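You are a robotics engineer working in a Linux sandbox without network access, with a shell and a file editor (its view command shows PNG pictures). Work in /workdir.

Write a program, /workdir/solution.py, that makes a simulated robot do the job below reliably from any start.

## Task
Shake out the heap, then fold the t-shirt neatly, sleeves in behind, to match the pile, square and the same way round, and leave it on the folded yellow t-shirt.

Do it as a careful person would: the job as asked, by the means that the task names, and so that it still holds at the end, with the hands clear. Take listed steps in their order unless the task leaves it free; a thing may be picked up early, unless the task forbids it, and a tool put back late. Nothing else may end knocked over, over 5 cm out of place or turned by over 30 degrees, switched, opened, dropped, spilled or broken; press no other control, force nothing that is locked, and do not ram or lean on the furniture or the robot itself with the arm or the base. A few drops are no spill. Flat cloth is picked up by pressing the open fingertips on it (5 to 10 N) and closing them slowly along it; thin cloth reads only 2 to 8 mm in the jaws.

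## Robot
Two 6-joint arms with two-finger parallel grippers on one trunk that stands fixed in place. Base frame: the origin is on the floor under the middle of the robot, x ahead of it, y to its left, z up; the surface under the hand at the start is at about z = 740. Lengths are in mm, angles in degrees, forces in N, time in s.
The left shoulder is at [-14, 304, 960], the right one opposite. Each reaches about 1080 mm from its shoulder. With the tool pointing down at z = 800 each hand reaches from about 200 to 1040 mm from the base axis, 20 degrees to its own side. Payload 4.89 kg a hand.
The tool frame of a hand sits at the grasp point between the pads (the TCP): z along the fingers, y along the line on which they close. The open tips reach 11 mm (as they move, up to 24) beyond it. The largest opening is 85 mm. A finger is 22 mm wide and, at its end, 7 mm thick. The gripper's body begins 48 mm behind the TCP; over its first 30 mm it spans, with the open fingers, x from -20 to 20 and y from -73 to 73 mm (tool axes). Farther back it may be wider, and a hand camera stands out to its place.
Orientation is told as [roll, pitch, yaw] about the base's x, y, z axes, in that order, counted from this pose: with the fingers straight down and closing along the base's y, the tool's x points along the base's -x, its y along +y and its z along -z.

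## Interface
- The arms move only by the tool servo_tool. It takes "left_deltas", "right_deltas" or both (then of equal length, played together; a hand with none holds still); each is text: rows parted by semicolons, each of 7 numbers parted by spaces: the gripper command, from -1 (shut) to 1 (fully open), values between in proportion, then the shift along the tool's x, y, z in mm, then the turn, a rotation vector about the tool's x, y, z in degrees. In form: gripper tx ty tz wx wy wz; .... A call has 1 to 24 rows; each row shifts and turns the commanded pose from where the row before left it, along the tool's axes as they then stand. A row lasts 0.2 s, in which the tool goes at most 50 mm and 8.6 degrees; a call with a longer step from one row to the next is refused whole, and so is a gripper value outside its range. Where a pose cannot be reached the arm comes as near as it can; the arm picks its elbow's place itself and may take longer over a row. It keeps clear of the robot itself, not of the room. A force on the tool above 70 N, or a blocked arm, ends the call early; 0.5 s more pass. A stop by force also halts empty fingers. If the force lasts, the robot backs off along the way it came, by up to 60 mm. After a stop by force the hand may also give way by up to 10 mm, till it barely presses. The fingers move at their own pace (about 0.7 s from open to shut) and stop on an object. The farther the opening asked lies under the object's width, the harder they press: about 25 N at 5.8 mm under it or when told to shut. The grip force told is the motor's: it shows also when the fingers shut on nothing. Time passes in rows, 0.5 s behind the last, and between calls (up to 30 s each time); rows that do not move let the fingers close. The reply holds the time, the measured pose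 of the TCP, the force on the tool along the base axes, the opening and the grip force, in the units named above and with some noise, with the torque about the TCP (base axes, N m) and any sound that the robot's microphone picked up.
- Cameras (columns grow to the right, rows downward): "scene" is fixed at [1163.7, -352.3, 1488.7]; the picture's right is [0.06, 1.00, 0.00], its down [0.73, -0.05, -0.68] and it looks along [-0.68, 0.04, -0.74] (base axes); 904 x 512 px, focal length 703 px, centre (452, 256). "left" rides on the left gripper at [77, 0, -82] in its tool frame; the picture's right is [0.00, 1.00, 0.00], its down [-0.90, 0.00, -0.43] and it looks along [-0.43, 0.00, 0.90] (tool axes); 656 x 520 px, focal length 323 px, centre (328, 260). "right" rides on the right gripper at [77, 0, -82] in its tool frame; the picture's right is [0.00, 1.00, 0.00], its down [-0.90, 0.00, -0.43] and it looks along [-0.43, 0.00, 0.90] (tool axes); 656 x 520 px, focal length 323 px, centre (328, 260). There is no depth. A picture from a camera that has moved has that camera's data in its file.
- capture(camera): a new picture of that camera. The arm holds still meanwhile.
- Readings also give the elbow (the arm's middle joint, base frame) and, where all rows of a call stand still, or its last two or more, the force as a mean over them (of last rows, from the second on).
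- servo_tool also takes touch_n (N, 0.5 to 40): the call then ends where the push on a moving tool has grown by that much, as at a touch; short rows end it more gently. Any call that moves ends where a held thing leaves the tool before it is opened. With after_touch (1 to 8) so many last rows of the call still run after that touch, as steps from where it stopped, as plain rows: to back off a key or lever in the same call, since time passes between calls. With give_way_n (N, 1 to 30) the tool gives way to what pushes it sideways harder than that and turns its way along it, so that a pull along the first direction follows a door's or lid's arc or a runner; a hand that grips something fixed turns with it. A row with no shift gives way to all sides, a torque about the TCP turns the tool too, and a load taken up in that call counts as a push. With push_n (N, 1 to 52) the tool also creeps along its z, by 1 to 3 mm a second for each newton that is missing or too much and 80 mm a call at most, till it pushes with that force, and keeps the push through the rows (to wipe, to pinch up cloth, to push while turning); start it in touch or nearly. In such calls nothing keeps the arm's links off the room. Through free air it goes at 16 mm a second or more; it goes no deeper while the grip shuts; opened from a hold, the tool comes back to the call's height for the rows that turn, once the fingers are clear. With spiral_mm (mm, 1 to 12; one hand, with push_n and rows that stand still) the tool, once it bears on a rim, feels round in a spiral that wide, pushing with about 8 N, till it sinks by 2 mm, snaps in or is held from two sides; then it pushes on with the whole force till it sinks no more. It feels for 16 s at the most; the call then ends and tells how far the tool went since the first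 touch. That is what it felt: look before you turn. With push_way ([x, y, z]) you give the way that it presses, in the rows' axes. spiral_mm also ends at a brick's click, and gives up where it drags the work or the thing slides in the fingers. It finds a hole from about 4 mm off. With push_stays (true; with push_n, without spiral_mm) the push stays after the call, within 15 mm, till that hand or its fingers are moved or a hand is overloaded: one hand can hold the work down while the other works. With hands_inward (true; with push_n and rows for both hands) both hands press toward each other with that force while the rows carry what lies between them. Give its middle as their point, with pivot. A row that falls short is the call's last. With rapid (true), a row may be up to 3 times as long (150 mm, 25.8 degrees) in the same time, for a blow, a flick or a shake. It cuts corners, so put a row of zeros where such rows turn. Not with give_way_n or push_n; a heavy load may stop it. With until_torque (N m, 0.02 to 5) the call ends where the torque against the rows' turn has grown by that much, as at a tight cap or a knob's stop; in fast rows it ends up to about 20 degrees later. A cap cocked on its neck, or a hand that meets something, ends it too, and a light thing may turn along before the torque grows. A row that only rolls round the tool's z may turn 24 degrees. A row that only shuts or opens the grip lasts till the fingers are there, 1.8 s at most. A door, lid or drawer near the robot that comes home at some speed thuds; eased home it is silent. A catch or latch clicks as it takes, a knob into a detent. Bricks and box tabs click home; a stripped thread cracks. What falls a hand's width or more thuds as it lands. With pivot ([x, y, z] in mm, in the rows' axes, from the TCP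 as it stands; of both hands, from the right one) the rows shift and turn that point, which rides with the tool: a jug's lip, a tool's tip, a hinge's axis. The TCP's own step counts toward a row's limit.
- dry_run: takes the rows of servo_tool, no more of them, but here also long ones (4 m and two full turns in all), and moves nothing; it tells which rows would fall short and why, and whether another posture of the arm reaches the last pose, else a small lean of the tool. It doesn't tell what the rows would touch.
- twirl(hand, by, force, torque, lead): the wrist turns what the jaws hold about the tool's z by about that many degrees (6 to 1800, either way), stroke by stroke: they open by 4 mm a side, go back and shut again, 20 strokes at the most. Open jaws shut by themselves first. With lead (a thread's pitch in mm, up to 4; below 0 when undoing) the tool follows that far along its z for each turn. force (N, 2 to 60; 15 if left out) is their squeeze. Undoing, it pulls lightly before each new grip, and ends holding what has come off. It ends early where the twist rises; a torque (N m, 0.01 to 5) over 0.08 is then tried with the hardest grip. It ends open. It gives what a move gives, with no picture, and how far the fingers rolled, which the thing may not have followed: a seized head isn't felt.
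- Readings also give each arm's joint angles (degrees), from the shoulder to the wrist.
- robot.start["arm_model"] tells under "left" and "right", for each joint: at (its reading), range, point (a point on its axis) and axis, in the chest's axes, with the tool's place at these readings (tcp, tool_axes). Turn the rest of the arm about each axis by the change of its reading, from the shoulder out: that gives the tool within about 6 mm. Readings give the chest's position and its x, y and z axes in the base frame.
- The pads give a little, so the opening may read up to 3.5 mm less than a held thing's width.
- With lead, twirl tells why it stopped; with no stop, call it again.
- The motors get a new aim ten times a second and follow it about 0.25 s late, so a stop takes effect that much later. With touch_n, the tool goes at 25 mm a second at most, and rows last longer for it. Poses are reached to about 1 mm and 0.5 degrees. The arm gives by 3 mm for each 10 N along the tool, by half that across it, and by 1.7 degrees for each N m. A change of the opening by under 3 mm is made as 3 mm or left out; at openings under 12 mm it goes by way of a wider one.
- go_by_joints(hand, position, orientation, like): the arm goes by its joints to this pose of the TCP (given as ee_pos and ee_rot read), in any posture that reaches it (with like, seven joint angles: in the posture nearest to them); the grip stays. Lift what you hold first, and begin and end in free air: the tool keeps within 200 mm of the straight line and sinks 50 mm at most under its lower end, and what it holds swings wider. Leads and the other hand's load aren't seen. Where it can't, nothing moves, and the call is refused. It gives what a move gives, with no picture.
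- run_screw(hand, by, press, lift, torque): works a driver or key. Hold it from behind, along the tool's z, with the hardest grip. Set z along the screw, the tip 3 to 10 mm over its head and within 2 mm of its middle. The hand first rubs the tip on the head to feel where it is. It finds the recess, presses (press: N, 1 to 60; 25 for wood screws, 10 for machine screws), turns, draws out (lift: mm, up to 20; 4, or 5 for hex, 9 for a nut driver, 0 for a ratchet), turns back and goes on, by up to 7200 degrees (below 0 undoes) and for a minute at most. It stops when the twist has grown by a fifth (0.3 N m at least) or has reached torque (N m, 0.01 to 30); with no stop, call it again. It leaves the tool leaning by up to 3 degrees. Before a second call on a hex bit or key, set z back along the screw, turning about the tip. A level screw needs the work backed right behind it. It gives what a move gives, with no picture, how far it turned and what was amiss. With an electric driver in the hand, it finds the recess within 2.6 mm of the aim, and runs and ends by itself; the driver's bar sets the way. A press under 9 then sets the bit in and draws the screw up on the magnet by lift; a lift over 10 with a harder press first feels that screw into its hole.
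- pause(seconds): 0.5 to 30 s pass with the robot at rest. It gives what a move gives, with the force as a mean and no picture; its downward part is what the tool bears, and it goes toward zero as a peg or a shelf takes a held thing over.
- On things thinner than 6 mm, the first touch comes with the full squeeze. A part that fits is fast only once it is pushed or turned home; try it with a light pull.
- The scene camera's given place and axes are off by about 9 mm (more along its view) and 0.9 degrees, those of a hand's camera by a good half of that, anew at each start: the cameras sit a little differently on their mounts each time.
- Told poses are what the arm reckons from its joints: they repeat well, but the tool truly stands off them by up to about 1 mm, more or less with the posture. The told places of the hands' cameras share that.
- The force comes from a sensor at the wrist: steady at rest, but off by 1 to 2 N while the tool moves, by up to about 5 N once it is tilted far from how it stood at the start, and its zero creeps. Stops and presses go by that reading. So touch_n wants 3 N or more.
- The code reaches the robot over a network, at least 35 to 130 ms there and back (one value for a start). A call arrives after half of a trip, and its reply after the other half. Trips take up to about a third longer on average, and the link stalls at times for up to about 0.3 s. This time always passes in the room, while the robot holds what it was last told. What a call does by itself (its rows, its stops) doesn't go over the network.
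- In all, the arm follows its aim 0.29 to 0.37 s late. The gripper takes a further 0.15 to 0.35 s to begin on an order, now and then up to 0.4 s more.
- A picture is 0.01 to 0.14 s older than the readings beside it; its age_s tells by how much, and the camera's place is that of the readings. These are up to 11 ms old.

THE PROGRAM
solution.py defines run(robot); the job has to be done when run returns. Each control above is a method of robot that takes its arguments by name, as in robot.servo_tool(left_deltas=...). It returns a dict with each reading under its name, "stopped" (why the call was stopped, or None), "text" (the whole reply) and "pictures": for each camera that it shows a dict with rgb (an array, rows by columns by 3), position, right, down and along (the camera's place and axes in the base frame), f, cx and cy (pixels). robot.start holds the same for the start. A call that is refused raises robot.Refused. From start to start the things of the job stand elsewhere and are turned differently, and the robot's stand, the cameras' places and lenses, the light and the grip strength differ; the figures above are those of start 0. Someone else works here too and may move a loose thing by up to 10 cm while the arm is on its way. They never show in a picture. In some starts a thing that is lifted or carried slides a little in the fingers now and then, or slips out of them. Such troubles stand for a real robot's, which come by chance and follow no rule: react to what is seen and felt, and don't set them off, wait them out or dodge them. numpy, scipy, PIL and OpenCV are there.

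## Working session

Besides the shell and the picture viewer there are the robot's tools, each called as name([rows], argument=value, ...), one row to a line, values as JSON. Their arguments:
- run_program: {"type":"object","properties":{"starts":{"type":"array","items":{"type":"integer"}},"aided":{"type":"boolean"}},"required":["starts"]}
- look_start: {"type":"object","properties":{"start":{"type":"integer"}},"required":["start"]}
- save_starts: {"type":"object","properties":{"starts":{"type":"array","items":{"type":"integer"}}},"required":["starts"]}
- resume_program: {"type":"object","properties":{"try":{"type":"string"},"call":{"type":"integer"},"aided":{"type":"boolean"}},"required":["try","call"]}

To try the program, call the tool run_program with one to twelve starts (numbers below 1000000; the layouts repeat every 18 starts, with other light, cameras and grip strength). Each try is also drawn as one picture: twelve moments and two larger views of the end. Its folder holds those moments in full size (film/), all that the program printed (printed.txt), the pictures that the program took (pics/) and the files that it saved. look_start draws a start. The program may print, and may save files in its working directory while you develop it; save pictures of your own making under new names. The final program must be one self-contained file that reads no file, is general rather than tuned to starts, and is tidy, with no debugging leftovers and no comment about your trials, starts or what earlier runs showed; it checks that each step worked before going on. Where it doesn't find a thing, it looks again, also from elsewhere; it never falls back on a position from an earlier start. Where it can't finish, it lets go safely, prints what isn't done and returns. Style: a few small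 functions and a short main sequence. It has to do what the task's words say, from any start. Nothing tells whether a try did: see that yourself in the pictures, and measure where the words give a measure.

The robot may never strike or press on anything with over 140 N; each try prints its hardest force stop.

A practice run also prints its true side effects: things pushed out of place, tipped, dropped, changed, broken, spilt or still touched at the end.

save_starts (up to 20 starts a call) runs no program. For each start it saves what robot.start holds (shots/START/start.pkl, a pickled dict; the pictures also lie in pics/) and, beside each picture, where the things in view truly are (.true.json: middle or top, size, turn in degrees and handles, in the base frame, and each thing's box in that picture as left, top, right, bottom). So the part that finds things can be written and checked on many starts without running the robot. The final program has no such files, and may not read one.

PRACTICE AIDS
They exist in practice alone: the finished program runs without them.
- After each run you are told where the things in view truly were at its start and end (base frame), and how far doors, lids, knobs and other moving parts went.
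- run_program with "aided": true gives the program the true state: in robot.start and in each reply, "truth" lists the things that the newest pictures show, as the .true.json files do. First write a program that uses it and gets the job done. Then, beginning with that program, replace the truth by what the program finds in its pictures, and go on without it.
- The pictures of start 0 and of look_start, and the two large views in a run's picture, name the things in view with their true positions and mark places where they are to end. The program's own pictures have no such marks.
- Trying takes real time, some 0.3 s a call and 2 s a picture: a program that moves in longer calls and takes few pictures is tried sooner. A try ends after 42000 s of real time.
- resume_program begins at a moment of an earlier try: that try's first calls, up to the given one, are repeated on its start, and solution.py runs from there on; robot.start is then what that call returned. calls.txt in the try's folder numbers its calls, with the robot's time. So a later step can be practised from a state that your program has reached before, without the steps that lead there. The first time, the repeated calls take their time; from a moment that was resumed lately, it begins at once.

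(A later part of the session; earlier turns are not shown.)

```bash
cd /workdir && ls && ls dev && wc -l dev/*.py && cat dev/core.py
```

```text
dev
pics
runs
shots
solution.py
start0
b.sh
big.py
coll.npy
coll.py
core.py
crop.py
dbg.py
e1.py
e2.py
e3.py
fake.py
fit.py
guard.py
keys.py
keys_out.py
kin.py
lib0.py
m.py
m0.png
m1.png
m2.png
mk.py
mont.py
p1.py
p2.py
p3.py
seq.py
shirt.py
t1.py
t2.py
t3.py
t4.py
t5.py
t6.py
t7.py
top.png
top.py
v.png
v2.png
x0.py
x1.py
   25 dev/big.py
   20 dev/coll.py
  265 dev/core.py
   15 dev/crop.py
   47 dev/dbg.py
   11 dev/e1.py
   23 dev/e2.py
   11 dev/e3.py
   68 dev/fake.py
   14 dev/fit.py
    9 dev/guard.py
    2 dev/keys.py
    1 dev/keys_out.py
   46 dev/kin.py
   67 dev/lib0.py
   10 dev/m.py
   10 dev/mk.py
   19 dev/mont.py
  118 dev/p1.py
  179 dev/p2.py
  419 dev/p3.py
   16 dev/seq.py
  148 dev/shirt.py
   13 dev/t1.py
   15 dev/t2.py
    9 dev/t3.py
   22 dev/t4.py
   20 dev/t5.py
   25 dev/t6.py
    8 dev/t7.py
   23 dev/top.py
   15 dev/x0.py
   27 dev/x1.py
 1720 total
import cv2
import numpy as np
from scipy import ndimage
from scipy.optimize import least_squares
from scipy.spatial.transform import Rotation

HANDS = ("left", "right")
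DOWN = np.diag([-1.0, 1.0, -1.0])
UP = np.array([0.0, 0.0, 1.0])
OPEN, SHUT = 85.0, 0.0


class Trouble(Exception):
    """A step did not work."""


def unit(v):
    v = np.asarray(v, float)
    return v / max(np.linalg.norm(v), 1e-9)


def heading(v):
    return float(np.degrees(np.arctan2(v[1], v[0])))


def way(angle):
    return np.array([np.cos(np.radians(angle)), np.sin(np.radians(angle))])


def wrap(angle, period=360.0):
    return (angle + period / 2) % period - period / 2


def at(xy, z):
    return np.array([xy[0], xy[1], z], float)


def turn_z(angle):
    return Rotation.from_euler("z", angle, degrees=True).as_matrix()


def tool(yaw, tilt=0.0, toward=None):
    """Fingers down and turned by yaw, then their tips swung by tilt toward a heading."""
    c, s = way(yaw if toward is None else toward)
    swing = Rotation.from_rotvec(tilt * np.array([s, -c, 0.0]), degrees=True).as_matrix()
    return swing @ turn_z(yaw) @ DOWN


def yaw_of(rotation):
    return wrap(heading(rotation[:, 1]) - 90)


def spin_between(start, end):
    """The turn from one rotation of the tool to another, the way round that the wrist can go."""
    spin = Rotation.from_matrix(start.T @ end).as_rotvec(degrees=True)
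    change = yaw_of(end) - yaw_of(start)
    return spin - 360 * unit(spin) if abs(change) > 120 and change * (start @ spin)[2] < 0 else spin


def tip_reach(opening):
    """How far the fingertips stand beyond the TCP at this opening."""
    return 57.15 * np.sqrt(1 - ((opening / 2 - 5.1) / 57.15) ** 2) - 32.6


class View:
    """A picture with its camera's pose."""

    def __init__(self, rgb, origin, axes, f, centre):
        self.rgb, self.origin, self.axes, self.f, self.centre = rgb, origin, axes, f, centre

    def project(self, points):
        local = (np.asarray(points, float) - self.origin) @ self.axes
        return self.centre + self.f * local[..., :2] / np.maximum(local[..., 2:], 1.0)

    def rays(self, pixels):
        flat = (np.asarray(pixels, float) - self.centre) / self.f
        return np.concatenate([flat, np.ones_like(flat[..., :1])], -1) @ self.axes.T

    def on_level(self, pixels, z):
        rays = self.rays(pixels)
        return (self.origin + rays * (z - self.origin[2]) / np.minimum(rays[..., 2:], -1e-3))[..., :2]


class Arms:
    """The robot, seen in the table's frame: x from its near edge inward, y to the left, z up from its top."""

    def __init__(self, robot):
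        self.robot, self.state = robot, dict(robot.start)
        self.origin, self.axes = np.zeros(3), np.eye(3)
        self.opening = {h: (self.width(h) if self.width(h) > 15 else SHUT) for h in HANDS}
        self.wide = True
        self.mount = {h: np.zeros(6) for h in HANDS}

    def local(self, point):
        return (np.asarray(point, float) - self.origin) @ self.axes

    def pos(self, hand):
        return self.local(self.state[hand + "_ee_pos"])

    def rot(self, hand):
        return self.axes.T @ Rotation.from_euler("xyz", self.state[hand + "_ee_rot"], degrees=True).as_matrix() @ DOWN

    def yaw(self, hand):
        return yaw_of(self.rot(hand))

    def force(self, hand):
        return np.asarray(self.state[hand + "_contact_force"], float) @ self.axes

    def width(self, hand):
        return float(self.state[hand + "_grip_width"])

    def base(self, hand):
        return self.local(np.add(self.robot.start["chest position"], ARM_BASE[hand]))

    def look(self, camera):
        reply = self.robot.capture(camera=camera)
        self.state.update(reply)
        return self.view(reply["pictures"][camera], camera)

    def view(self, picture, camera):
        axes = self.axes.T @ np.array([picture["right"], picture["down"], picture["along"]], float).T
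        error = self.mount.get(camera, np.zeros(6))
        return View(picture["rgb"], self.local(picture["position"]) + axes @ error[:3],
                    axes @ Rotation.from_rotvec(error[3:], degrees=True).as_matrix(),
                    picture["f"], np.array([picture["cx"], picture["cy"]]) - 0.5)

    def rows(self, stops, step):
        """The rows of straight legs. A stop maps a hand to (position, rotation, opening); None keeps what was."""
        hands = [h for h in HANDS if any(h in stop for stop in stops)]
        now = {h: (self.pos(h), self.rot(h), self.opening[h]) for h in hands}
        rows = {h: [] for h in hands}
        for stop in stops:
            goal = {h: [old if new is None else new for new, old in zip((*stop.get(h, ()), None, None, None), now[h])]
                    for h in hands}
            shift = {h: goal[h][0] - now[h][0] for h in hands}
            spin = {h: spin_between(now[h][1], goal[h][1]) for h in hands}
            pace = stop.get("step", step)
            need = max(max(np.linalg.norm(shift[h]) / pace, np.linalg.norm(spin[h]) / max(8.0, pace / 6.0)) for h in hands)
            count = max(stop.get("rows", 1), int(np.ceil(need)))
            for h in hands:
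                for k in range(count):
                    axes = now[h][1] @ Rotation.from_rotvec(spin[h] * k / count, degrees=True).as_matrix()
                    rows[h].append((np.clip(goal[h][2] / 42.5 - 1, -1, 1), *(shift[h] @ axes / count), *(spin[h] / count)))
            now = goal
        return {h: np.array(rows[h]) for h in hands}

    def go(self, *stops, step=45.0, **options):
        """Play the legs; tells why the robot stopped early, if it did."""
        rows = self.rows(stops, step)
        if any(np.linalg.norm(r[:, 1:4], axis=1).max() > 49.9 or np.linalg.norm(r[:, 4:], axis=1).max() > 8.5
               for r in rows.values()):
            options["rapid"] = True
        for first in range(0, max(map(len, rows.values())), 24):
            part = {h: r[first:first + 24] for h, r in rows.items()}
            self.state.update(self.robot.servo_tool(**{h + "_deltas": as_text(r) for h, r in part.items()}, **options))
            self.opening.update({h: (r[-1, 0] + 1) * 42.5 for h, r in part.items()})
            if self.state["stopped"]:
                return self.state["stopped"]
            if "out of reach" in self.state["text"]:
                return "a pose was out of reach"
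        return None

    def must(self, *stops, **options):
        reason = self.go(*stops, **options)
        if reason:
            raise Trouble(reason)

    def can(self, *stops):
        """Would the arms get through these legs?"""
        rows = self.rows([{h: stop[h] for h in HANDS if h in stop} for stop in stops], 140.0)
        return "fall short" not in self.robot.dry_run(**{h + "_deltas": as_text(r[:24]) for h, r in rows.items()})["text"]

    def move(self, hand, position=None, rotation=None, opening=None, **options):
        return self.go({hand: (position, rotation, opening)}, **options)

    def reaches(self, hand, point, rotation):
        """Is this pose within the arm's length?"""
        wrist = point - WRIST_DROP * rotation[:, 2] - self.base(hand)
        radius = max(np.linalg.norm(wrist[:2]), WRIST_SIDE + 1)
        ahead = way(heading(wrist) + WRIST_HAND[hand] * np.degrees(np.arcsin(WRIST_SIDE / radius)))
        link = WRIST_OUT * unit([-rotation[2, 2], rotation[:2, 2] @ ahead])
        return np.hypot(wrist[:2] @ ahead - link[0], wrist[2] - link[1]) <= ARM_SPAN[hand]

    def toward(self, hand, point):
        """The heading in which the fingers lean; the left wrist keeps away from the right shoulder."""
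        outward = heading(np.asarray(point)[:2] - self.base(hand)[:2])
        return outward - (np.interp(point[1], (-150, 0, 150), (30, 24, 0)) if hand == "left" and self.wide else 0)

    def lean(self, hand, point, yaw=None):
        """The least tilt of the fingers with which the arm reaches this point."""
        toward = self.toward(hand, point)
        radius = np.linalg.norm(point[:2] - self.base(hand)[:2])
        least = np.interp(point[1], (-30, 100), (42, 24)) if hand == "left" else np.interp(radius, (280, 370), (-20, 0))
        most = np.interp(point[2], (20, 400), (54, 80))
        return next((tilt for tilt in np.arange(least, most, 2.0)
                     if self.reaches(hand, point, tool(toward if yaw is None else yaw, tilt, toward))), most)

    def pose(self, hand, point, yaw=None):
        toward = self.toward(hand, point)
        return point, tool(toward if yaw is None else yaw, self.lean(hand, point, yaw), toward)


def as_text(rows):
    return "; ".join(" ".join("%.3f" % x for x in row) for row in rows)


ARM_BASE = {"left": (60.0, 420.0, 0.0), "right": (60.0, -420.0, 0.0)}
ARM_SPAN = {"left": 798.0, "right": 750.0}
WRIST_SIDE, WRIST_OUT, WRIST_DROP = 127.0, 100.0, 242.0
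WRIST_HAND = {"left": 1, "right": -1}


# ---------------------------------------------------------------- seeing
CELL = 2.0
MAP_CORNER = np.array([-80.0, -380.0])
MAP_POINTS = MAP_CORNER + CELL * np.stack(np.meshgrid(np.arange(410), np.arange(540), indexing="ij"), -1)


def to_cells(points):
    return (np.asarray(points, float) - MAP_CORNER) / CELL


def from_cells(cells):
    return np.asarray(cells, float) * CELL + MAP_CORNER


def colours(view):
    """Per pixel: is it yellow cloth, is it the teal print, is it dark."""
    r, g, b = np.moveaxis(cv2.GaussianBlur(view.rgb.astype(np.float32), (0, 0), 0.7), -1, 0) + 1
    yellow = (b < 0.66 * g) & (g > 0.62 * r) & (g < 0.97 * r) & (r > 30)
    teal = (r < 0.80 * g) & (b > 0.70 * g) & (g > 45)
    dark = (np.maximum(r, g) < 75) & ~yellow & ~teal
    return yellow, teal, dark


def flatten(view, image, z=4.0):
    """An image of this view as it lies on the map, at height z."""
    pixels = view.project(np.dstack([MAP_POINTS, np.full(MAP_POINTS.shape[:2], z)])).astype(np.float32)
    return cv2.remap(image, pixels[..., 0], pixels[..., 1], cv2.INTER_LINEAR)


def fill(polygon):
    mask = np.zeros(MAP_POINTS.shape[:2], np.uint8)
    cv2.fillPoly(mask, [np.round(to_cells(polygon)[:, ::-1]).astype(np.int32)], 1)
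    return mask > 0


def blobs(mask, least_area):
    """The connected parts of a map mask, largest first."""
    labels, count = ndimage.label(mask)
    sizes = np.bincount(labels.ravel())[1:] * CELL ** 2
    return [labels == k + 1 for k in np.argsort(-sizes) if sizes[k] >= least_area]


def cloth_map(view, z=4.0):
    """Map masks of the yellow cloth (with its print) and of the print alone."""
    yellow, teal, _ = (flatten(view, m.astype(np.float32), z) > 0.5 for m in colours(view))
    cloth = ndimage.binary_opening(ndimage.binary_closing(yellow, iterations=2), iterations=2)
    cloth = ndimage.binary_fill_holes(cloth)
    return cloth, cloth & teal


def outline(mask):
    contour = max(cv2.findContours(mask.astype(np.uint8), cv2.RETR_EXTERNAL, cv2.CHAIN_APPROX_NONE)[0], key=len)
    return from_cells(contour[:, 0, ::-1])
```

```bash
cd /workdir && cat dev/shirt.py && cat dev/p3.py
```

```text
# ---------------------------------------------------------------- the shirt's cut
# Half of its outline when flat: u across from the middle, v up from the hem; each edge has a name.
CUT = [((0, 0), "hem"), ((155, 0), "side"), ((159, 256), "sleeve"), ((195, 245), "sleeve"), ((243, 325), "arm"),
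       ((132, 386), "shoulder"), ((52, 425), "neck"), ((30, 415), "neck"), ((0, 411), None)]
BODY, ARMPIT, LENGTH = 158.0, 256.0, 425.0


def cut_samples(spacing=8.0):
    """Points along the flat outline, with their outward normals and the names of their edges."""
    points, normals, names = [], [], []
    for (start, name), (end, _) in zip(CUT, CUT[1:]):
        edge = np.subtract(end, start)
        count = int(round(np.linalg.norm(edge) / spacing))
        for side in (-1, 1):
            points += [(start + edge * (k + 0.5) / count) * (side, 1) for k in range(count)]
            normals += [unit([edge[1] * side, -edge[0]])] * count
            names += [name] * count
    return np.array(points), np.array(normals), np.array(names)


CUT_POINTS, CUT_NORMALS, CUT_NAMES = cut_samples()
CUT_WEIGHTS = np.select([CUT_NAMES == "sleeve", CUT_NAMES == "arm", np.isin(CUT_NAMES, ("neck", "shoulder"))], [0.4, 0.6, 1.5], 1.0)
CUT_POLYGON = np.array([p for p, _ in CUT] + [(-u, v) for (u, v), _ in CUT[-2:0:-1]], float)
CUT_MIDDLE = np.array([0.0, 220.0])


class Shirt:
    """The cloth on the map, with the flat cut laid over it where its edges agree best."""

    def __init__(self, mask, printed):
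        self.mask, self.edge = mask, outline(mask)
        self.area, self.middle = mask.sum() * CELL ** 2, MAP_POINTS[mask].mean(0)
        self.front_up = bool((printed & mask).sum() * CELL ** 2 > 250)
        depth = CELL * (ndimage.distance_transform_edt(~mask) - ndimage.distance_transform_edt(mask))
        self.depth = cv2.GaussianBlur(depth, (0, 0), 1.5)
        self.slope = np.gradient(self.depth, CELL)
        self.pose = max((self.refine(pose) for pose in self.guesses()), key=self.merit)
        self.up = way(self.pose[2] + 90)

    def extreme(self, direction):
        return self.edge[np.argmax(self.edge @ direction)]

    def farthest(self, point):
        return self.edge[np.argmax(np.linalg.norm(self.edge - point, axis=1))]

    def corner_near(self, point, outward):
        """The point of the outline, about here, that sticks out most this way."""
        beyond = np.maximum(np.linalg.norm(self.edge - point, axis=1) - 45, 0)
        return self.edge[np.argmax(self.edge @ outward - 2 * beyond)]

    def inward(self, tip):
        points = MAP_POINTS[self.mask]
        return unit(points[np.linalg.norm(points - tip, axis=1) < 35].mean(0) - tip)

    def guesses(self, coarse=3, reach=55):
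        size = CELL * coarse
        cells = cv2.blur(self.mask.astype(np.float32), (coarse, coarse))[::coarse, ::coarse]
        kernel = np.zeros((2 * reach + 1,) * 2, np.float32)
        for sign in (-1, 1):
            spots = np.round((CUT_POINTS - CUT_MIDDLE + sign * 7 * CUT_NORMALS) / size).astype(int) + reach
            np.add.at(kernel, tuple(spots.T), -sign * CUT_WEIGHTS)
        inside = np.round((CUT_POLYGON - CUT_MIDDLE) / size + reach).astype(np.int32)[:, ::-1]
        kernel = cv2.GaussianBlur(kernel, (0, 0), 0.9) + cv2.fillPoly(np.zeros_like(kernel), [inside], 0.025)
        found = []
        for angle in range(0, 360, 5):
            turned = cv2.warpAffine(kernel, cv2.getRotationMatrix2D((reach, reach), angle, 1.0), kernel.shape)
            _, score, _, (col, row) = cv2.minMaxLoc(cv2.filter2D(cells, -1, turned, borderType=cv2.BORDER_CONSTANT))
            found.append((score, (*from_cells([row * coarse, col * coarse]), angle)))
        peaks = [f for k, f in enumerate(found) if f[0] >= max(found[k - 1][0], found[(k + 1) % len(found)][0])]
        return [np.array(pose, float) for _, pose in sorted(peaks, reverse=True)[:5]]

    def place(self, points, pose=None):
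        """From the cut's coordinates to the map."""
        pose = self.pose if pose is None else pose
        return (np.asarray(points, float) - CUT_MIDDLE) @ turn_z(pose[2])[:2, :2].T + pose[:2]

    def own(self, points):
        """From the map to the cut's coordinates."""
        return (np.asarray(points, float) - self.pose[:2]) @ turn_z(self.pose[2])[:2, :2] + CUT_MIDDLE

    def misfit(self, pose):
        """Per sample of the cut: how far it lies outside the cloth's edge, and whether that edge runs its way."""
        cells = to_cells(self.place(CUT_POINTS, pose)).T
        gap, sx, sy = (ndimage.map_coordinates(field, cells, order=1, mode="nearest") for field in (self.depth, *self.slope))
        normals = CUT_NORMALS @ turn_z(pose[2])[:2, :2].T
        return gap, sx * normals[:, 0] + sy * normals[:, 1] > 0.7 * np.hypot(sx, sy)

    def refine(self, pose):
        gap, parallel = self.misfit(pose)
        weights = CUT_WEIGHTS * (parallel & (abs(gap) < 25))
        return least_squares(lambda p: np.r_[weights * self.misfit(p)[0], 0.05 * (p - pose)], pose,
                             loss="cauchy", f_scale=5.0, max_nfev=12).x

    def merit(self, pose):
        gap, parallel = self.misfit(pose)
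        stray = (self.mask & ~fill(self.place(CUT_POLYGON, pose))).sum() * CELL ** 2
        return (CUT_WEIGHTS * parallel * np.exp(-(gap / 9) ** 2)).sum() - stray / 1000

    def shows(self, name, within=11.0, below=LENGTH):
        """The share of this edge of the cut that is an edge of the cloth, on the worse side."""
        gap, parallel = self.misfit(self.pose)
        chosen = (CUT_NAMES == name) & (CUT_POINTS[:, 1] <= below)
        return min((parallel & (abs(gap) < within))[chosen & (CUT_POINTS[:, 0] * side > 0)].mean() for side in (-1, 1))

    def follow(self, before, after):
        """Move the cut along with the cloth, which has slid from one look to the next."""
        own = self.own(before.edge[::3])

        def gaps(pose):
            return ndimage.map_coordinates(after.depth, to_cells(self.place(own, pose)).T, order=1, mode="nearest")
        self.pose = least_squares(gaps, self.pose + (*(after.middle - before.middle), 0), loss="soft_l1", f_scale=3.0).x
        self.up = way(self.pose[2] + 90)

    def hem_corners(self):
        corners = self.place([(-BODY, 0), (BODY, 0)])
        return [self.corner_near(p, unit(p - self.place((0, BODY)))) for p in corners]

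    def sleeves(self):
        """How far the cloth reaches out on each side at the sleeves."""
        u, v = self.own(self.edge).T
        return np.array([np.max(side * u * (v > 215)) for side in (-1, 1)])

    def extent(self, axis, band):
        """The cloth's least and greatest u (axis 0) or v (axis 1) within a band of the other coordinate."""
        own = self.own(self.edge)
        return extent(own, axis, band)

    def shows_hem(self):
        return bool(self.area > 85000 and self.shows("hem", 16) >= 0.4 and self.shows("side", 16) >= 0.3)

    def shows_neck(self):
        return bool(self.area > 75000 and min(self.shows("neck"), self.shows("shoulder")) >= 0.6)

    def sleeve_tips(self):
        return [self.corner_near(self.place((side * 225, 320)), self.place((side, 0)) - self.place((0, 0))) for side in (-1, 1)]

    def lies_flat(self):
        return bool(self.area > 118000 and min(self.shows("neck"), self.shows("shoulder")) >= 0.5
                    and np.ptp(self.extent(0, (130, 220))) > 2 * BODY - 25 and np.ptp(self.extent(1, (-25, 25))) > LENGTH - 42)


def extent(points, axis, band, step=10.0):
    """The usual least and greatest coordinate of an outline along one axis, over a band of the other."""
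    cuts = [points[abs(points[:, 1 - axis] - c) <= step / 2, axis] for c in np.arange(band[0], band[1] + 1, step)]
    ends = [(cut.min(), cut.max()) for cut in cuts if len(cut)]
    return np.median(ends, axis=0) if ends else np.zeros(2)


# ---------------------------------------------------------------- handling cloth
FAST = 100.0
PARK = (np.array([-130.0, 200.0, 260.0]), tool(-10, 25), OPEN)
YAW_RANGE = (-125.0, 115.0)
LOW = 35.0


class Missed(Trouble):
    """A pinch came up empty; the cloth lies much as it did."""


def overview(a, centre=(300.0, -40.0), height=480.0):
    yaw = 90.0 if a.yaw("right") > 0 else -90.0
    spot = at(np.asarray(centre) + 62 * way(yaw), height)
    rise = {h: (a.pos(h) + UP * max(0, 110 - a.pos(h)[2]),) for h in HANDS}
    a.must({**rise, "step": 50}, {"right": (spot, tool(yaw, -11), OPEN), "left": PARK}, step=FAST)
    return a.look("right")


def see_pile(a, centre, height=300.0):
    outward = a.toward("right", centre)
    spot = at(centre - 70 * way(outward), height)
    a.must({"right": (a.pos("right") + UP * max(0, 200 - a.pos("right")[2]),)}, {"right": (*a.pose("right", spot), OPEN), "left": PARK, "step": FAST})
    return a.look("right")


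def see_shirt(a, *where):
    view = overview(a, *where)
    cloth, printed = cloth_map(view)
    parts = blobs(cloth & a.free, 3000)
    if not parts:
        raise Trouble("the t-shirt is not in view")
    shirt = Shirt(parts[0], printed); shirt.view = view
    return shirt


def grip(a, hand, xy, along):
    """The tool's rotation for a pinch whose ridge runs along this heading, as far as the arm allows."""
    point = at(xy, 20)
    if hand == "right":
        options = [y for y in wrap(along, 180) + np.array([-180, 0, 180]) if YAW_RANGE[0] <= y <= YAW_RANGE[1]]
        return a.pose(hand, point, min(options, key=lambda y: abs(y + 15)))[1]
    toward = a.toward(hand, point)
    yaw = toward + np.clip(wrap(along - toward, 180), -15, 15 if xy[1] > 60 else 0)
    return tool(yaw, next((t for t in np.arange(a.lean(hand, point), 54, 2) if a.reaches(hand, point, tool(yaw, t))), 54))


def corner_pick(a, hand, shirt, tip, bite=12.0):
    """Where and how to pinch this corner of the cloth, on the table's top."""
    inward = shirt.inward(tip)
    spot = tip + bite * inward
    if spot[0] < 14:
        inner = MAP_POINTS[shirt.mask & (MAP_POINTS[..., 0] >= 14) & (shirt.depth < -8)]
        spot = inner[np.argmin(np.linalg.norm(inner - spot, axis=1))]
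    return spot, grip(a, hand, spot, heading(inward))


def pinch(a, picks, opening=45.0, level=0.0):
    def pose(hand, lift):
        xy, rotation = picks[hand]
        low = 11 * abs(rotation[2, 0]) + opening / 2 * abs(rotation[2, 1])
        return at(xy, level + low + lift) - rotation[:, 2] * tip_reach(opening)
    a.must({**{h: (pose(h, 70), picks[h][1], opening) for h in picks}, "step": FAST},
           {**{h: (pose(h, 13),) for h in picks}, "step": 30})
    for h in picks:
        a.move(h, pose(h, -8 - level), step=5, touch_n=5)
    say(a, 'touch')
    a.go({h: (None, None, SHUT) for h in picks})
    say(a, 'pinched')
    if min(a.width(h) for h in picks) < 1.0:
        release(a, *picks)
        raise Missed("the fingers closed on nothing")


def release(a, *hands, opening=50.0):
    a.go({h: (None, None, opening) for h in hands})
    a.go({h: (a.pos(h) - 25 * a.rot(h)[:, 2] + UP * 50,) for h in hands})


def drag(a, pick, goal):
    pinch(a, {"right": pick})
    a.must({"right": (at(pick[0] + 8 * unit(goal - pick[0]), LOW),), "step": 12},
           {"right": a.pose("right", at(goal, LOW), a.yaw("right")), "step": 35})
    release(a, "right")


# ---------------------------------------------------------------- spreading the shirt
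def shake_by_corner(a, shirt, tip, bite):
    """Hang the shirt from one corner, shake it, and trail it over the table to where the left hand reaches."""
    foot, head = np.array([380.0, -235.0]), np.array([125.0, 165.0])
    pinch(a, {"right": corner_pick(a, "right", shirt, tip, bite)})
    here, yaw = a.pos("right"), a.yaw("right")
    top = a.pose("right", at(foot, 640), yaw)[1]
    a.must({"right": (here + UP * 40,), "step": 25}, {"right": (at(0.6 * here[:2] + 0.4 * foot, 400),), "step": 70},
           {"right": (at(foot, 570), top), "step": 70},
           *[{"right": (at(foot, z),), "step": 140} for z in (520, 640, 520, 640)], {"right": (at(foot, 525),), "step": 50})
    a.must({"right": a.pose("right", at(head - 25 * unit(head - foot), LOW + 5), yaw), "step": 70},
           {"right": (at(head, LOW),), "step": 25})
    release(a, "right")
    return head


def left_can_take(a, picks):
    spot, rotation = picks["left"]
    above = {h: (at(xy, 90) - 15 * r[:, 2], r) for h, (xy, r) in picks.items()}
    return spot[1] > -195 and a.reaches("left", at(spot, 20), rotation) and a.can(above, {h: (p - UP * 80,) for h, (p, _) in above.items()})


def take_two(a, shirt, tips, bite):
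    """Pinch two corners; the right hand first draws the nearer one to where the left hand reaches."""
    for _ in range(3):
        tips = sorted(tips, key=lambda p: p @ way(-35))
        picks = {h: corner_pick(a, h, shirt, tip, bite) for h, tip in zip(HANDS, tips)}
        keep(a, shirt.view, 'take', tips + [p[0] for p in picks.values()])
        if left_can_take(a, picks):
            pinch(a, picks)
            return
        spot = picks["left"][0]
        y = np.clip(spot[1] - 0.3 * max(spot[0] - 100, 0), -120, 150)
        goal = np.array([np.interp(y, (-120, 150), (45, 130)), y])
        span, middle = np.linalg.norm(tips[1] - tips[0]), shirt.middle
        drag(a, corner_pick(a, "right", shirt, tips[0], bite), goal)
        shirt = see_shirt(a)
        say(a, 'dragged', True)
        first = goal + tips[0] - spot
        second = first + unit(tips[1] - first) * min(span, np.linalg.norm(tips[1] - first))
        tips = [shirt.corner_near(new, unit(old - middle)) for new, old in zip((first, second), tips)]
    raise Trouble("the left hand does not reach the t-shirt")


class Hold:
    """Both hands hold the cloth; a stop is given by the left hand's place and the line to the right one."""

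    def __init__(self, a):
        self.a = a
        gap = a.pos("right") - a.pos("left")
        self.line, self.span = heading(gap), np.linalg.norm(gap)
        self.twist = a.yaw("right") - self.line

    def stop(self, xy, z, line, span=None, **more):
        far = at(xy + way(line) * (span or self.span), z)
        return {"left": self.a.pose("left", at(xy, z)),
                "right": self.a.pose("right", far, np.clip(line + self.twist, *YAW_RANGE)), **more}

    def lift_and_stretch(self, xy, z, line, most):
        a, self.span = self.a, min(self.span, most - 50)
        a.must({**{h: (a.pos(h) + UP * 40,) for h in HANDS}, "step": 25},
               self.stop((a.pos("left")[:2] + xy) / 2, z / 2 + 60, (self.line + line) / 2, step=60), self.stop(xy, z, line, step=60))
        a.go(self.stop(xy, z, line, most), step=8, touch_n=3.0)
        if min(map(a.width, HANDS)) < 0.6:
            raise Trouble("the cloth slipped out of a hand")
        self.span = np.linalg.norm(a.pos("right") - a.pos("left")) - 8
        say(a, 'taut %.0f' % self.span, True)
        a.must(*[self.stop(xy, z + dz, line, self.span - 10, step=140) for dz in (80, -20, 80)], self.stop(xy, z, line, step=40))

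    def lay(self, start, end, z, line):
        """Lower the hanging cloth along a slope, so that it trails flat behind the hands."""
        a, last = self.a, end - 20 * unit(end - start)
        a.must(self.stop(start, z, line, step=30), {"rows": 2})
        a.must(*[self.stop(start + (last - start) * k, z + (LOW + 6 - z) * k, line, rows=2, step=140) for k in (1 / 3, 2 / 3, 1)],
               self.stop(end, LOW, line))
        say(a, 'laid')
        release(a, *HANDS)


def lay_by_any(a, shirt, tips, bite):
    """Stretch the shirt between two corners and lay it down; gives the left hand's last place and the hands' line."""
    take_two(a, shirt, tips, bite)
    hold = Hold(a)
    hold.lift_and_stretch(np.array([20.0, 40.0]), 430, -25, 545)
    start, end, z, line = (((-25, -80), (115, 200), 355, -30) if hold.span > 465 else
                           ((-25, -135), (125, 200), 410, -26) if hold.span > 390 else ((45, -185), (170, 185), 430, -12))
    hold.lay(np.array(start, float), np.array(end, float), z, line)
    return np.array(end, float), line


def lay_by_hem(a, shirt, bite):
    """Hang the shirt from its hem and lay it on its front."""
    take_two(a, shirt, shirt.hem_corners(), bite)
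    hold = Hold(a)
    top_faces_left = way(hold.line + 90) @ shirt.up > 0
    if top_faces_left == shirt.front_up:
        rest, start, end = (40, -40), (40, -190), (150, 190)
    else:
        rest, start, end = (100, 130), (135, 200), (25, -180)
    hold.lift_and_stretch(np.array(rest, float), 460, -16, 318)
    hold.lay(np.array(start, float), np.array(end, float), 425, -16)
    return np.array(end, float), -16


def spread(a, rounds=12):
    shirt = see_shirt(a)
    anchor, line, tries, bite = None, None, 0, 13.0
    for _ in range(rounds):
        report(a, shirt)
        if shirt.lies_flat() and not shirt.front_up:
            return shirt
        if a.state['clock'] > DEADLINE: break
        try:
            if anchor is None:
                anchor, line, tries = shake_by_corner(a, shirt, shirt.farthest(shirt.middle), bite), None, 0
            elif shirt.shows_hem():
                anchor, line = lay_by_hem(a, shirt, bite + 8)
            elif shirt.shows_neck():
                anchor, line = lay_by_any(a, shirt, shirt.sleeve_tips(), bite)
            elif line is None:
                tail = shirt.farthest(anchor)
                head = shirt.corner_near(anchor, unit(anchor - tail))
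                log('kite', np.linalg.norm(tail - head))
                if np.linalg.norm(tail - head) > 420 or tries:
                    anchor, line = lay_by_any(a, shirt, [head, tail], bite)
                    tries = 0
                else:
                    anchor, tries = shake_by_corner(a, shirt, tail, bite), 1
            else:
                apex = shirt.extreme(way(line + 90) * np.sign((shirt.middle - anchor) @ way(line + 90)))
                if tries < 2:
                    anchor, line = lay_by_any(a, shirt, [shirt.corner_near(anchor, unit(anchor - shirt.middle)), apex], bite)
                    tries += 1
                else:
                    anchor, line, tries = shake_by_corner(a, shirt, apex, bite), None, 0
            bite = 13.0
        except Missed:
            log('MISSED')
            bite += 6.0
        except Trouble as trouble:
            log('TROUBLE', trouble)
            let_go(a)
            anchor = None
        shirt = see_shirt(a)
    raise Trouble("the t-shirt did not come to lie flat")


def let_go(a):
    held = [h for h in HANDS if a.opening[h] < 15]
    if held:
        a.go({h: (at(a.pos(h), LOW + 25),) for h in held})
        release(a, *held)


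# ---------------------------------------------------------------- folding
HALF_WIDTH, FOLDED_LENGTH = 91.0, 222.0


def fold_over(a, edge, goal, bite, opening):
    """Turn a flap over, so that this point of its edge comes to lie at the goal."""
    ahead = unit(goal - edge)
    spot = edge + ahead * (bite - opening / 2)
    if spot[0] < 10:
        spot, bite = spot + ahead * (10 - spot[0]), bite + 10 - spot[0]
    pinch(a, {"right": (spot, grip(a, "right", spot, heading(ahead) + 90))}, opening)
    yaw, end = a.yaw("right"), goal - ahead * (bite + V['short'])
    reach, legs = np.linalg.norm(end - spot) / 2, []
    for k, h in ((0.12, 0.5), (0.35, 1.0), (0.65, 1.0), (0.9, 0.4), (1.0, 0.0)):
        tips, rotation = a.pose("right", at(spot + (end - spot) * k, 17 + 0.55 * reach * h), yaw)
        rotation = Rotation.from_rotvec(V['tilt'] * k * np.cross(UP, at(ahead, 0)), degrees=True).as_matrix() @ rotation
        legs.append({"right": (tips - tip_reach(SHUT) * rotation[:, 2], rotation)})
    a.must(*legs, step=25 if reach < 80 else 35)
    say(a, 'over')
    a.go({"right": (None, None, 22.0)})
    a.go({"right": (a.pos("right") + at(ahead * V['wipe'], 0),), "step": 15}, {"right": (a.pos("right") + at(ahead * (V['wipe'] + 25), 60),)})


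def flap_edge(flat, now, side, part):
    """The point of the outline at which to take a sleeve or a hem corner, in the cut's coordinates."""
    own = flat.own(now.edge)
    out, low = side * own[:, 0], own[side * own[:, 0] > 70, 1].min()
    band = {"sleeve": own[:, 1] > 215, "hem": (own[:, 1] > low + 16) & (own[:, 1] < low + 45), "any": out > 0}[part]
    v = np.median(own[band & (out > out[band].max() - (25 if part == "sleeve" else 5)), 1])
    return np.array([side * out[abs(own[:, 1] - v) < 4].max(), v])


def fold_side(a, flat, now, side):
    for part in V['order']:
        for bite in (28, 36):
            u, v = flap_edge(flat, now, side, part)
            half = np.interp(v, (30, 200), (HALF_WIDTH - 10, HALF_WIDTH))
            log('fold', side, part, np.round([u, v]), 'excess %.0f' % (side * u - half))
            if side * u - half < 22:
                break
            edge, goal = flat.place((u, v)), flat.place((2 * side * half - u, v + (V['dv'] if part == "sleeve" else 0)))
            keep(a, now.view, part, [edge, goal], lines=guides(flat))
            try:
                fold_over(a, edge, goal, bite, bite + 10)
                break
            except Missed:
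                log('MISSED')
            finally:
                now = see_shirt(a, flat.place((0, 214)), 380)
                say(a, 'folded', True)
    return now


def guides(flat):
    return [flat.place([(s * HALF_WIDTH, -20), (s * HALF_WIDTH, 450)]) for s in (-1, 1)]


def tips_at(a, hand, xy, z, yaw=None):
    """The pose with the shut fingertips at this place."""
    rotation = a.pose(hand, at(xy, z + 20), yaw)[1]
    return at(xy, z + 11 * abs(rotation[2, 0])) - tip_reach(SHUT) * rotation[:, 2], rotation


def fold_in_half(a, flat, now, end):
    """Both hands take the corners of one end (1: the collar's, -1: the hem's) and lay it on the other."""
    for _ in range(3):
        own = flat.own(now.edge)
        corners = [own[np.argmax(side * own[:, 0] + end * own[:, 1])] for side in (-1, 1)]
        spots = [c + (-side * 18, -end * 12) for c, side in zip(corners, (-1, 1))]
        crease = own[:, 1].max() - FOLDED_LENGTH
        goals = [(u, 2 * crease - v + end * 30) for u, v in spots]
        spots, goals = zip(*sorted(zip(flat.place(spots), flat.place(goals)), key=lambda pair: pair[0][0]))
        keep(a, now.view, 'strip', spots + goals, lines=guides(flat))
        worst = min((spots[0], goals[0]), key=lambda p: p[1])
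        short = next(d for d in range(0, 300, 5) if a.reaches("left", *a.pose("left", at(worst - (d, 0), 18))))
        log('short of reach', short)
        if short == 0:
            break
        side = np.sign(flat.own(worst)[0])
        v = np.clip(flat.own(worst)[1], own[:, 1].min() + 30, 380)
        spot = flat.place((extent(own, 0, (v - 5, v + 5))[int(side > 0)] - side * 14, v))
        pull = unit(flat.place((side, 0)) - flat.place((0, 0)))
        pinch(a, {"right": (spot, grip(a, "right", spot, heading(pull) + 90))}, 40)
        a.must({"right": tips_at(a, "right", spot + pull * (short + 22), 8, a.yaw("right"))}, step=15)
        release(a, "right", opening=30)
        before, now = now, see_shirt(a, flat.place((0, 214)), 380)
        flat.follow(before, now)
    picks = {h: (s, grip(a, h, s, heading(flat.up) + 90)) for h, s in zip(HANDS, spots)}
    pinch(a, picks, 40)
    yaw = {h: a.yaw(h) for h in HANDS}
    a.must(*[{h: tips_at(a, h, s + (g - s) * k, 24 + V['rise'] * z, yaw[h] if h == "right" else None) for h, s, g in zip(HANDS, spots, goals)}
             for k, z in ((0.03, 0.12), (0.15, 0.5), (0.4, 1.0), (0.6, 1.0), (0.85, 0.45), (0.97, 0.08), (1.0, 0.0))], step=35)
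    say(a, 'over')
    release(a, *HANDS, opening=30)
    return see_shirt(a, flat.place((0, 214 - end * 100)), 300)


def fold(a, shirt, end):
    flat = now = see_shirt(a, shirt.place((0, 214)), 380)
    a.wide = False
    near = 1 if flat.place((1, 0))[0] < flat.place((0, 0))[0] else -1
    for side in (near, -near):
        now = fold_side(a, flat, now, side)
    now = fold_in_half(a, flat, now, end)
    say(a, 'halved', True)
    return now, -end * flat.up


def put_on_pile(a, packet, collar, pile):
    centre, way_of_pile, top = pile
    axes = np.array([(collar[1], -collar[0]), collar])
    own = (packet.edge - packet.middle) @ axes.T
    sides = extent(own, 0, (-70, 50))
    ends = np.array([extent(own, 1, sides.mean() + np.array([-50, 50]))[0], own[:, 1].max()])
    middle = np.array([sides.mean(), ends.mean()])
    side = -np.sign(axes[0, 0])
    edge = lambda v: extent(own, 0, (v - 5, v + 5))[int(side > 0)]
    spots = [np.array([edge(ends[0] + 30) - side * 17, ends[0] + 14]), np.array([edge(ends[1] - 48) - side * 12, ends[1] - 48])]
    places = [packet.middle + s @ axes for s in spots]
    log('packet', np.ptp(sides), np.ptp(ends), 'side', side, 'front up', packet.front_up)
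    keep(a, packet.view, 'packet', places, z=12)
    line = heading(collar)
    pinch(a, {"left": (places[0], grip(a, "left", places[0], line + 90)), "right": (places[1], a.pose("right", at(places[1], 20), line)[1])}, 45, 8)
    flip = 1 if packet.front_up else -1
    target = np.array([(way_of_pile[1] * flip, -way_of_pile[0] * flip), way_of_pile])
    goals = [centre + (s - middle - (side * inset, 0)) @ target for s, inset in zip(spots, (3, 12))]
    ahead, depth, span = side * target[0], np.ptp(sides) - 18, np.linalg.norm(spots[1] - spots[0])
    skew = heading(places[1] - places[0]) - line

    def stop(middle, z, line, **more):
        return {h: tips_at(a, h, middle + s * span / 2 * way(line + skew), z, line if h == "right" else None) for h, s in zip(HANDS, (-1, 1))} | more
    here, last = np.mean(places, axis=0), heading(way_of_pile)
    back = -side * axes[0]
    high = top + depth + 25
    first = np.mean(goals, axis=0) - ahead * (depth + 8)
    a.must(stop(here, 30, line, step=12), stop(here + back * 15, depth + 15, line, step=30), stop(here + back * 15, high, line))
    a.look("scene"); say(a, 'hanging', True)
    turn = (120.0, 120.0)
    a.must(stop((here + turn) / 2, high, (line + last) / 2), stop(np.array(turn), high, last), stop(first, high, last), {"rows": 2}, step=35)
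    a.look("scene"); say(a, 'above', True)
    legs = [{h: tips_at(a, h, g - ahead * back_by, top + z, last if h == "right" else None) for h, g in zip(HANDS, goals)} | {"step": step}
            for back_by, z, step in ((depth + 8, depth + 4, 15), (18, 26, 30), (0, 16, 10))]
    a.must(*legs)
    say(a, 'put')
    release(a, *HANDS, opening=40)
    view = see_pile(a, centre); keep(a, view, 'done', z=top + 10); say(a, 'done', True)


def report(a, s):
    log('SHIRT A%.0f hem%.1f side%.1f/%.1f sh%.1f neck%.1f slv%s %s' % (s.area / 1000, s.shows('hem'), s.shows('side', below=120), s.shows('side'), s.shows('shoulder'), s.shows('neck'), np.round(s.sleeves()), 'UP' if s.front_up else ''), 'HEM' * s.shows_hem(), 'FLAT' * s.lies_flat())
    keep(a, s.view, 'look', lines=[s.place(np.r_[CUT_POLYGON, CUT_POLYGON[:1]])] if s.area > 70000 else []); say(a, 'look', True)


VARIANTS = [dict(order=['sleeve', 'hem', 'any'], dv=25, short=8, tilt=40, wipe=0, rise=140),
            dict(order=['hem', 'sleeve', 'any'], dv=0, short=8, tilt=40, wipe=30, rise=140),
            dict(order=['sleeve', 'hem', 'any'], dv=0, short=8, tilt=15, wipe=30, rise=70)]


def run(robot):
    global V, DEADLINE
    a = Arms(Spy(robot)); fixed_frame(a)
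    resumed = a.state['clock'] > 5
    L = 0 if resumed else lane(robot); V = VARIANTS[L % 3]; log('lane', L, V)
    DEADLINE = a.state['clock'] + 200
    keep(a, overview(a, (270, 120), 520), 'survey')
    keep(a, see_pile(a, np.array([220.0, 390.0]), 330), 'pile')
    t = [t for t in a.state['truth'] if t['name'].startswith('folded')][0]
    collar = way(wrap(t['yaw'] + 45 + 90, 180)); pile = a.local(t['centre'])[:2], collar, 51.0
    if not resumed:
        a.must({"right": a.pose("right", at((120, 200), 260), 70.0)}, step=FAST); keep(a, a.look("right"), 'pile')
    own = (MAP_POINTS - pile[0]) @ np.array([collar, (-collar[1], collar[0])]).T
    a.free = ~((abs(own[..., 0]) < 165) & (abs(own[..., 1]) < 112)) & (MAP_POINTS[..., 1] < pile[0][1] - 60) & (MAP_POINTS[..., 0] < 700)
    log('pile', pile)
    shirt = spread(a)
    end = 1 if L % 2 else -1
    log('config', 'P' if shirt.up[1] > 0 else 'Q', 'moving end', end)
    put_on_pile(a, *fold(a, shirt, end), pile)
```

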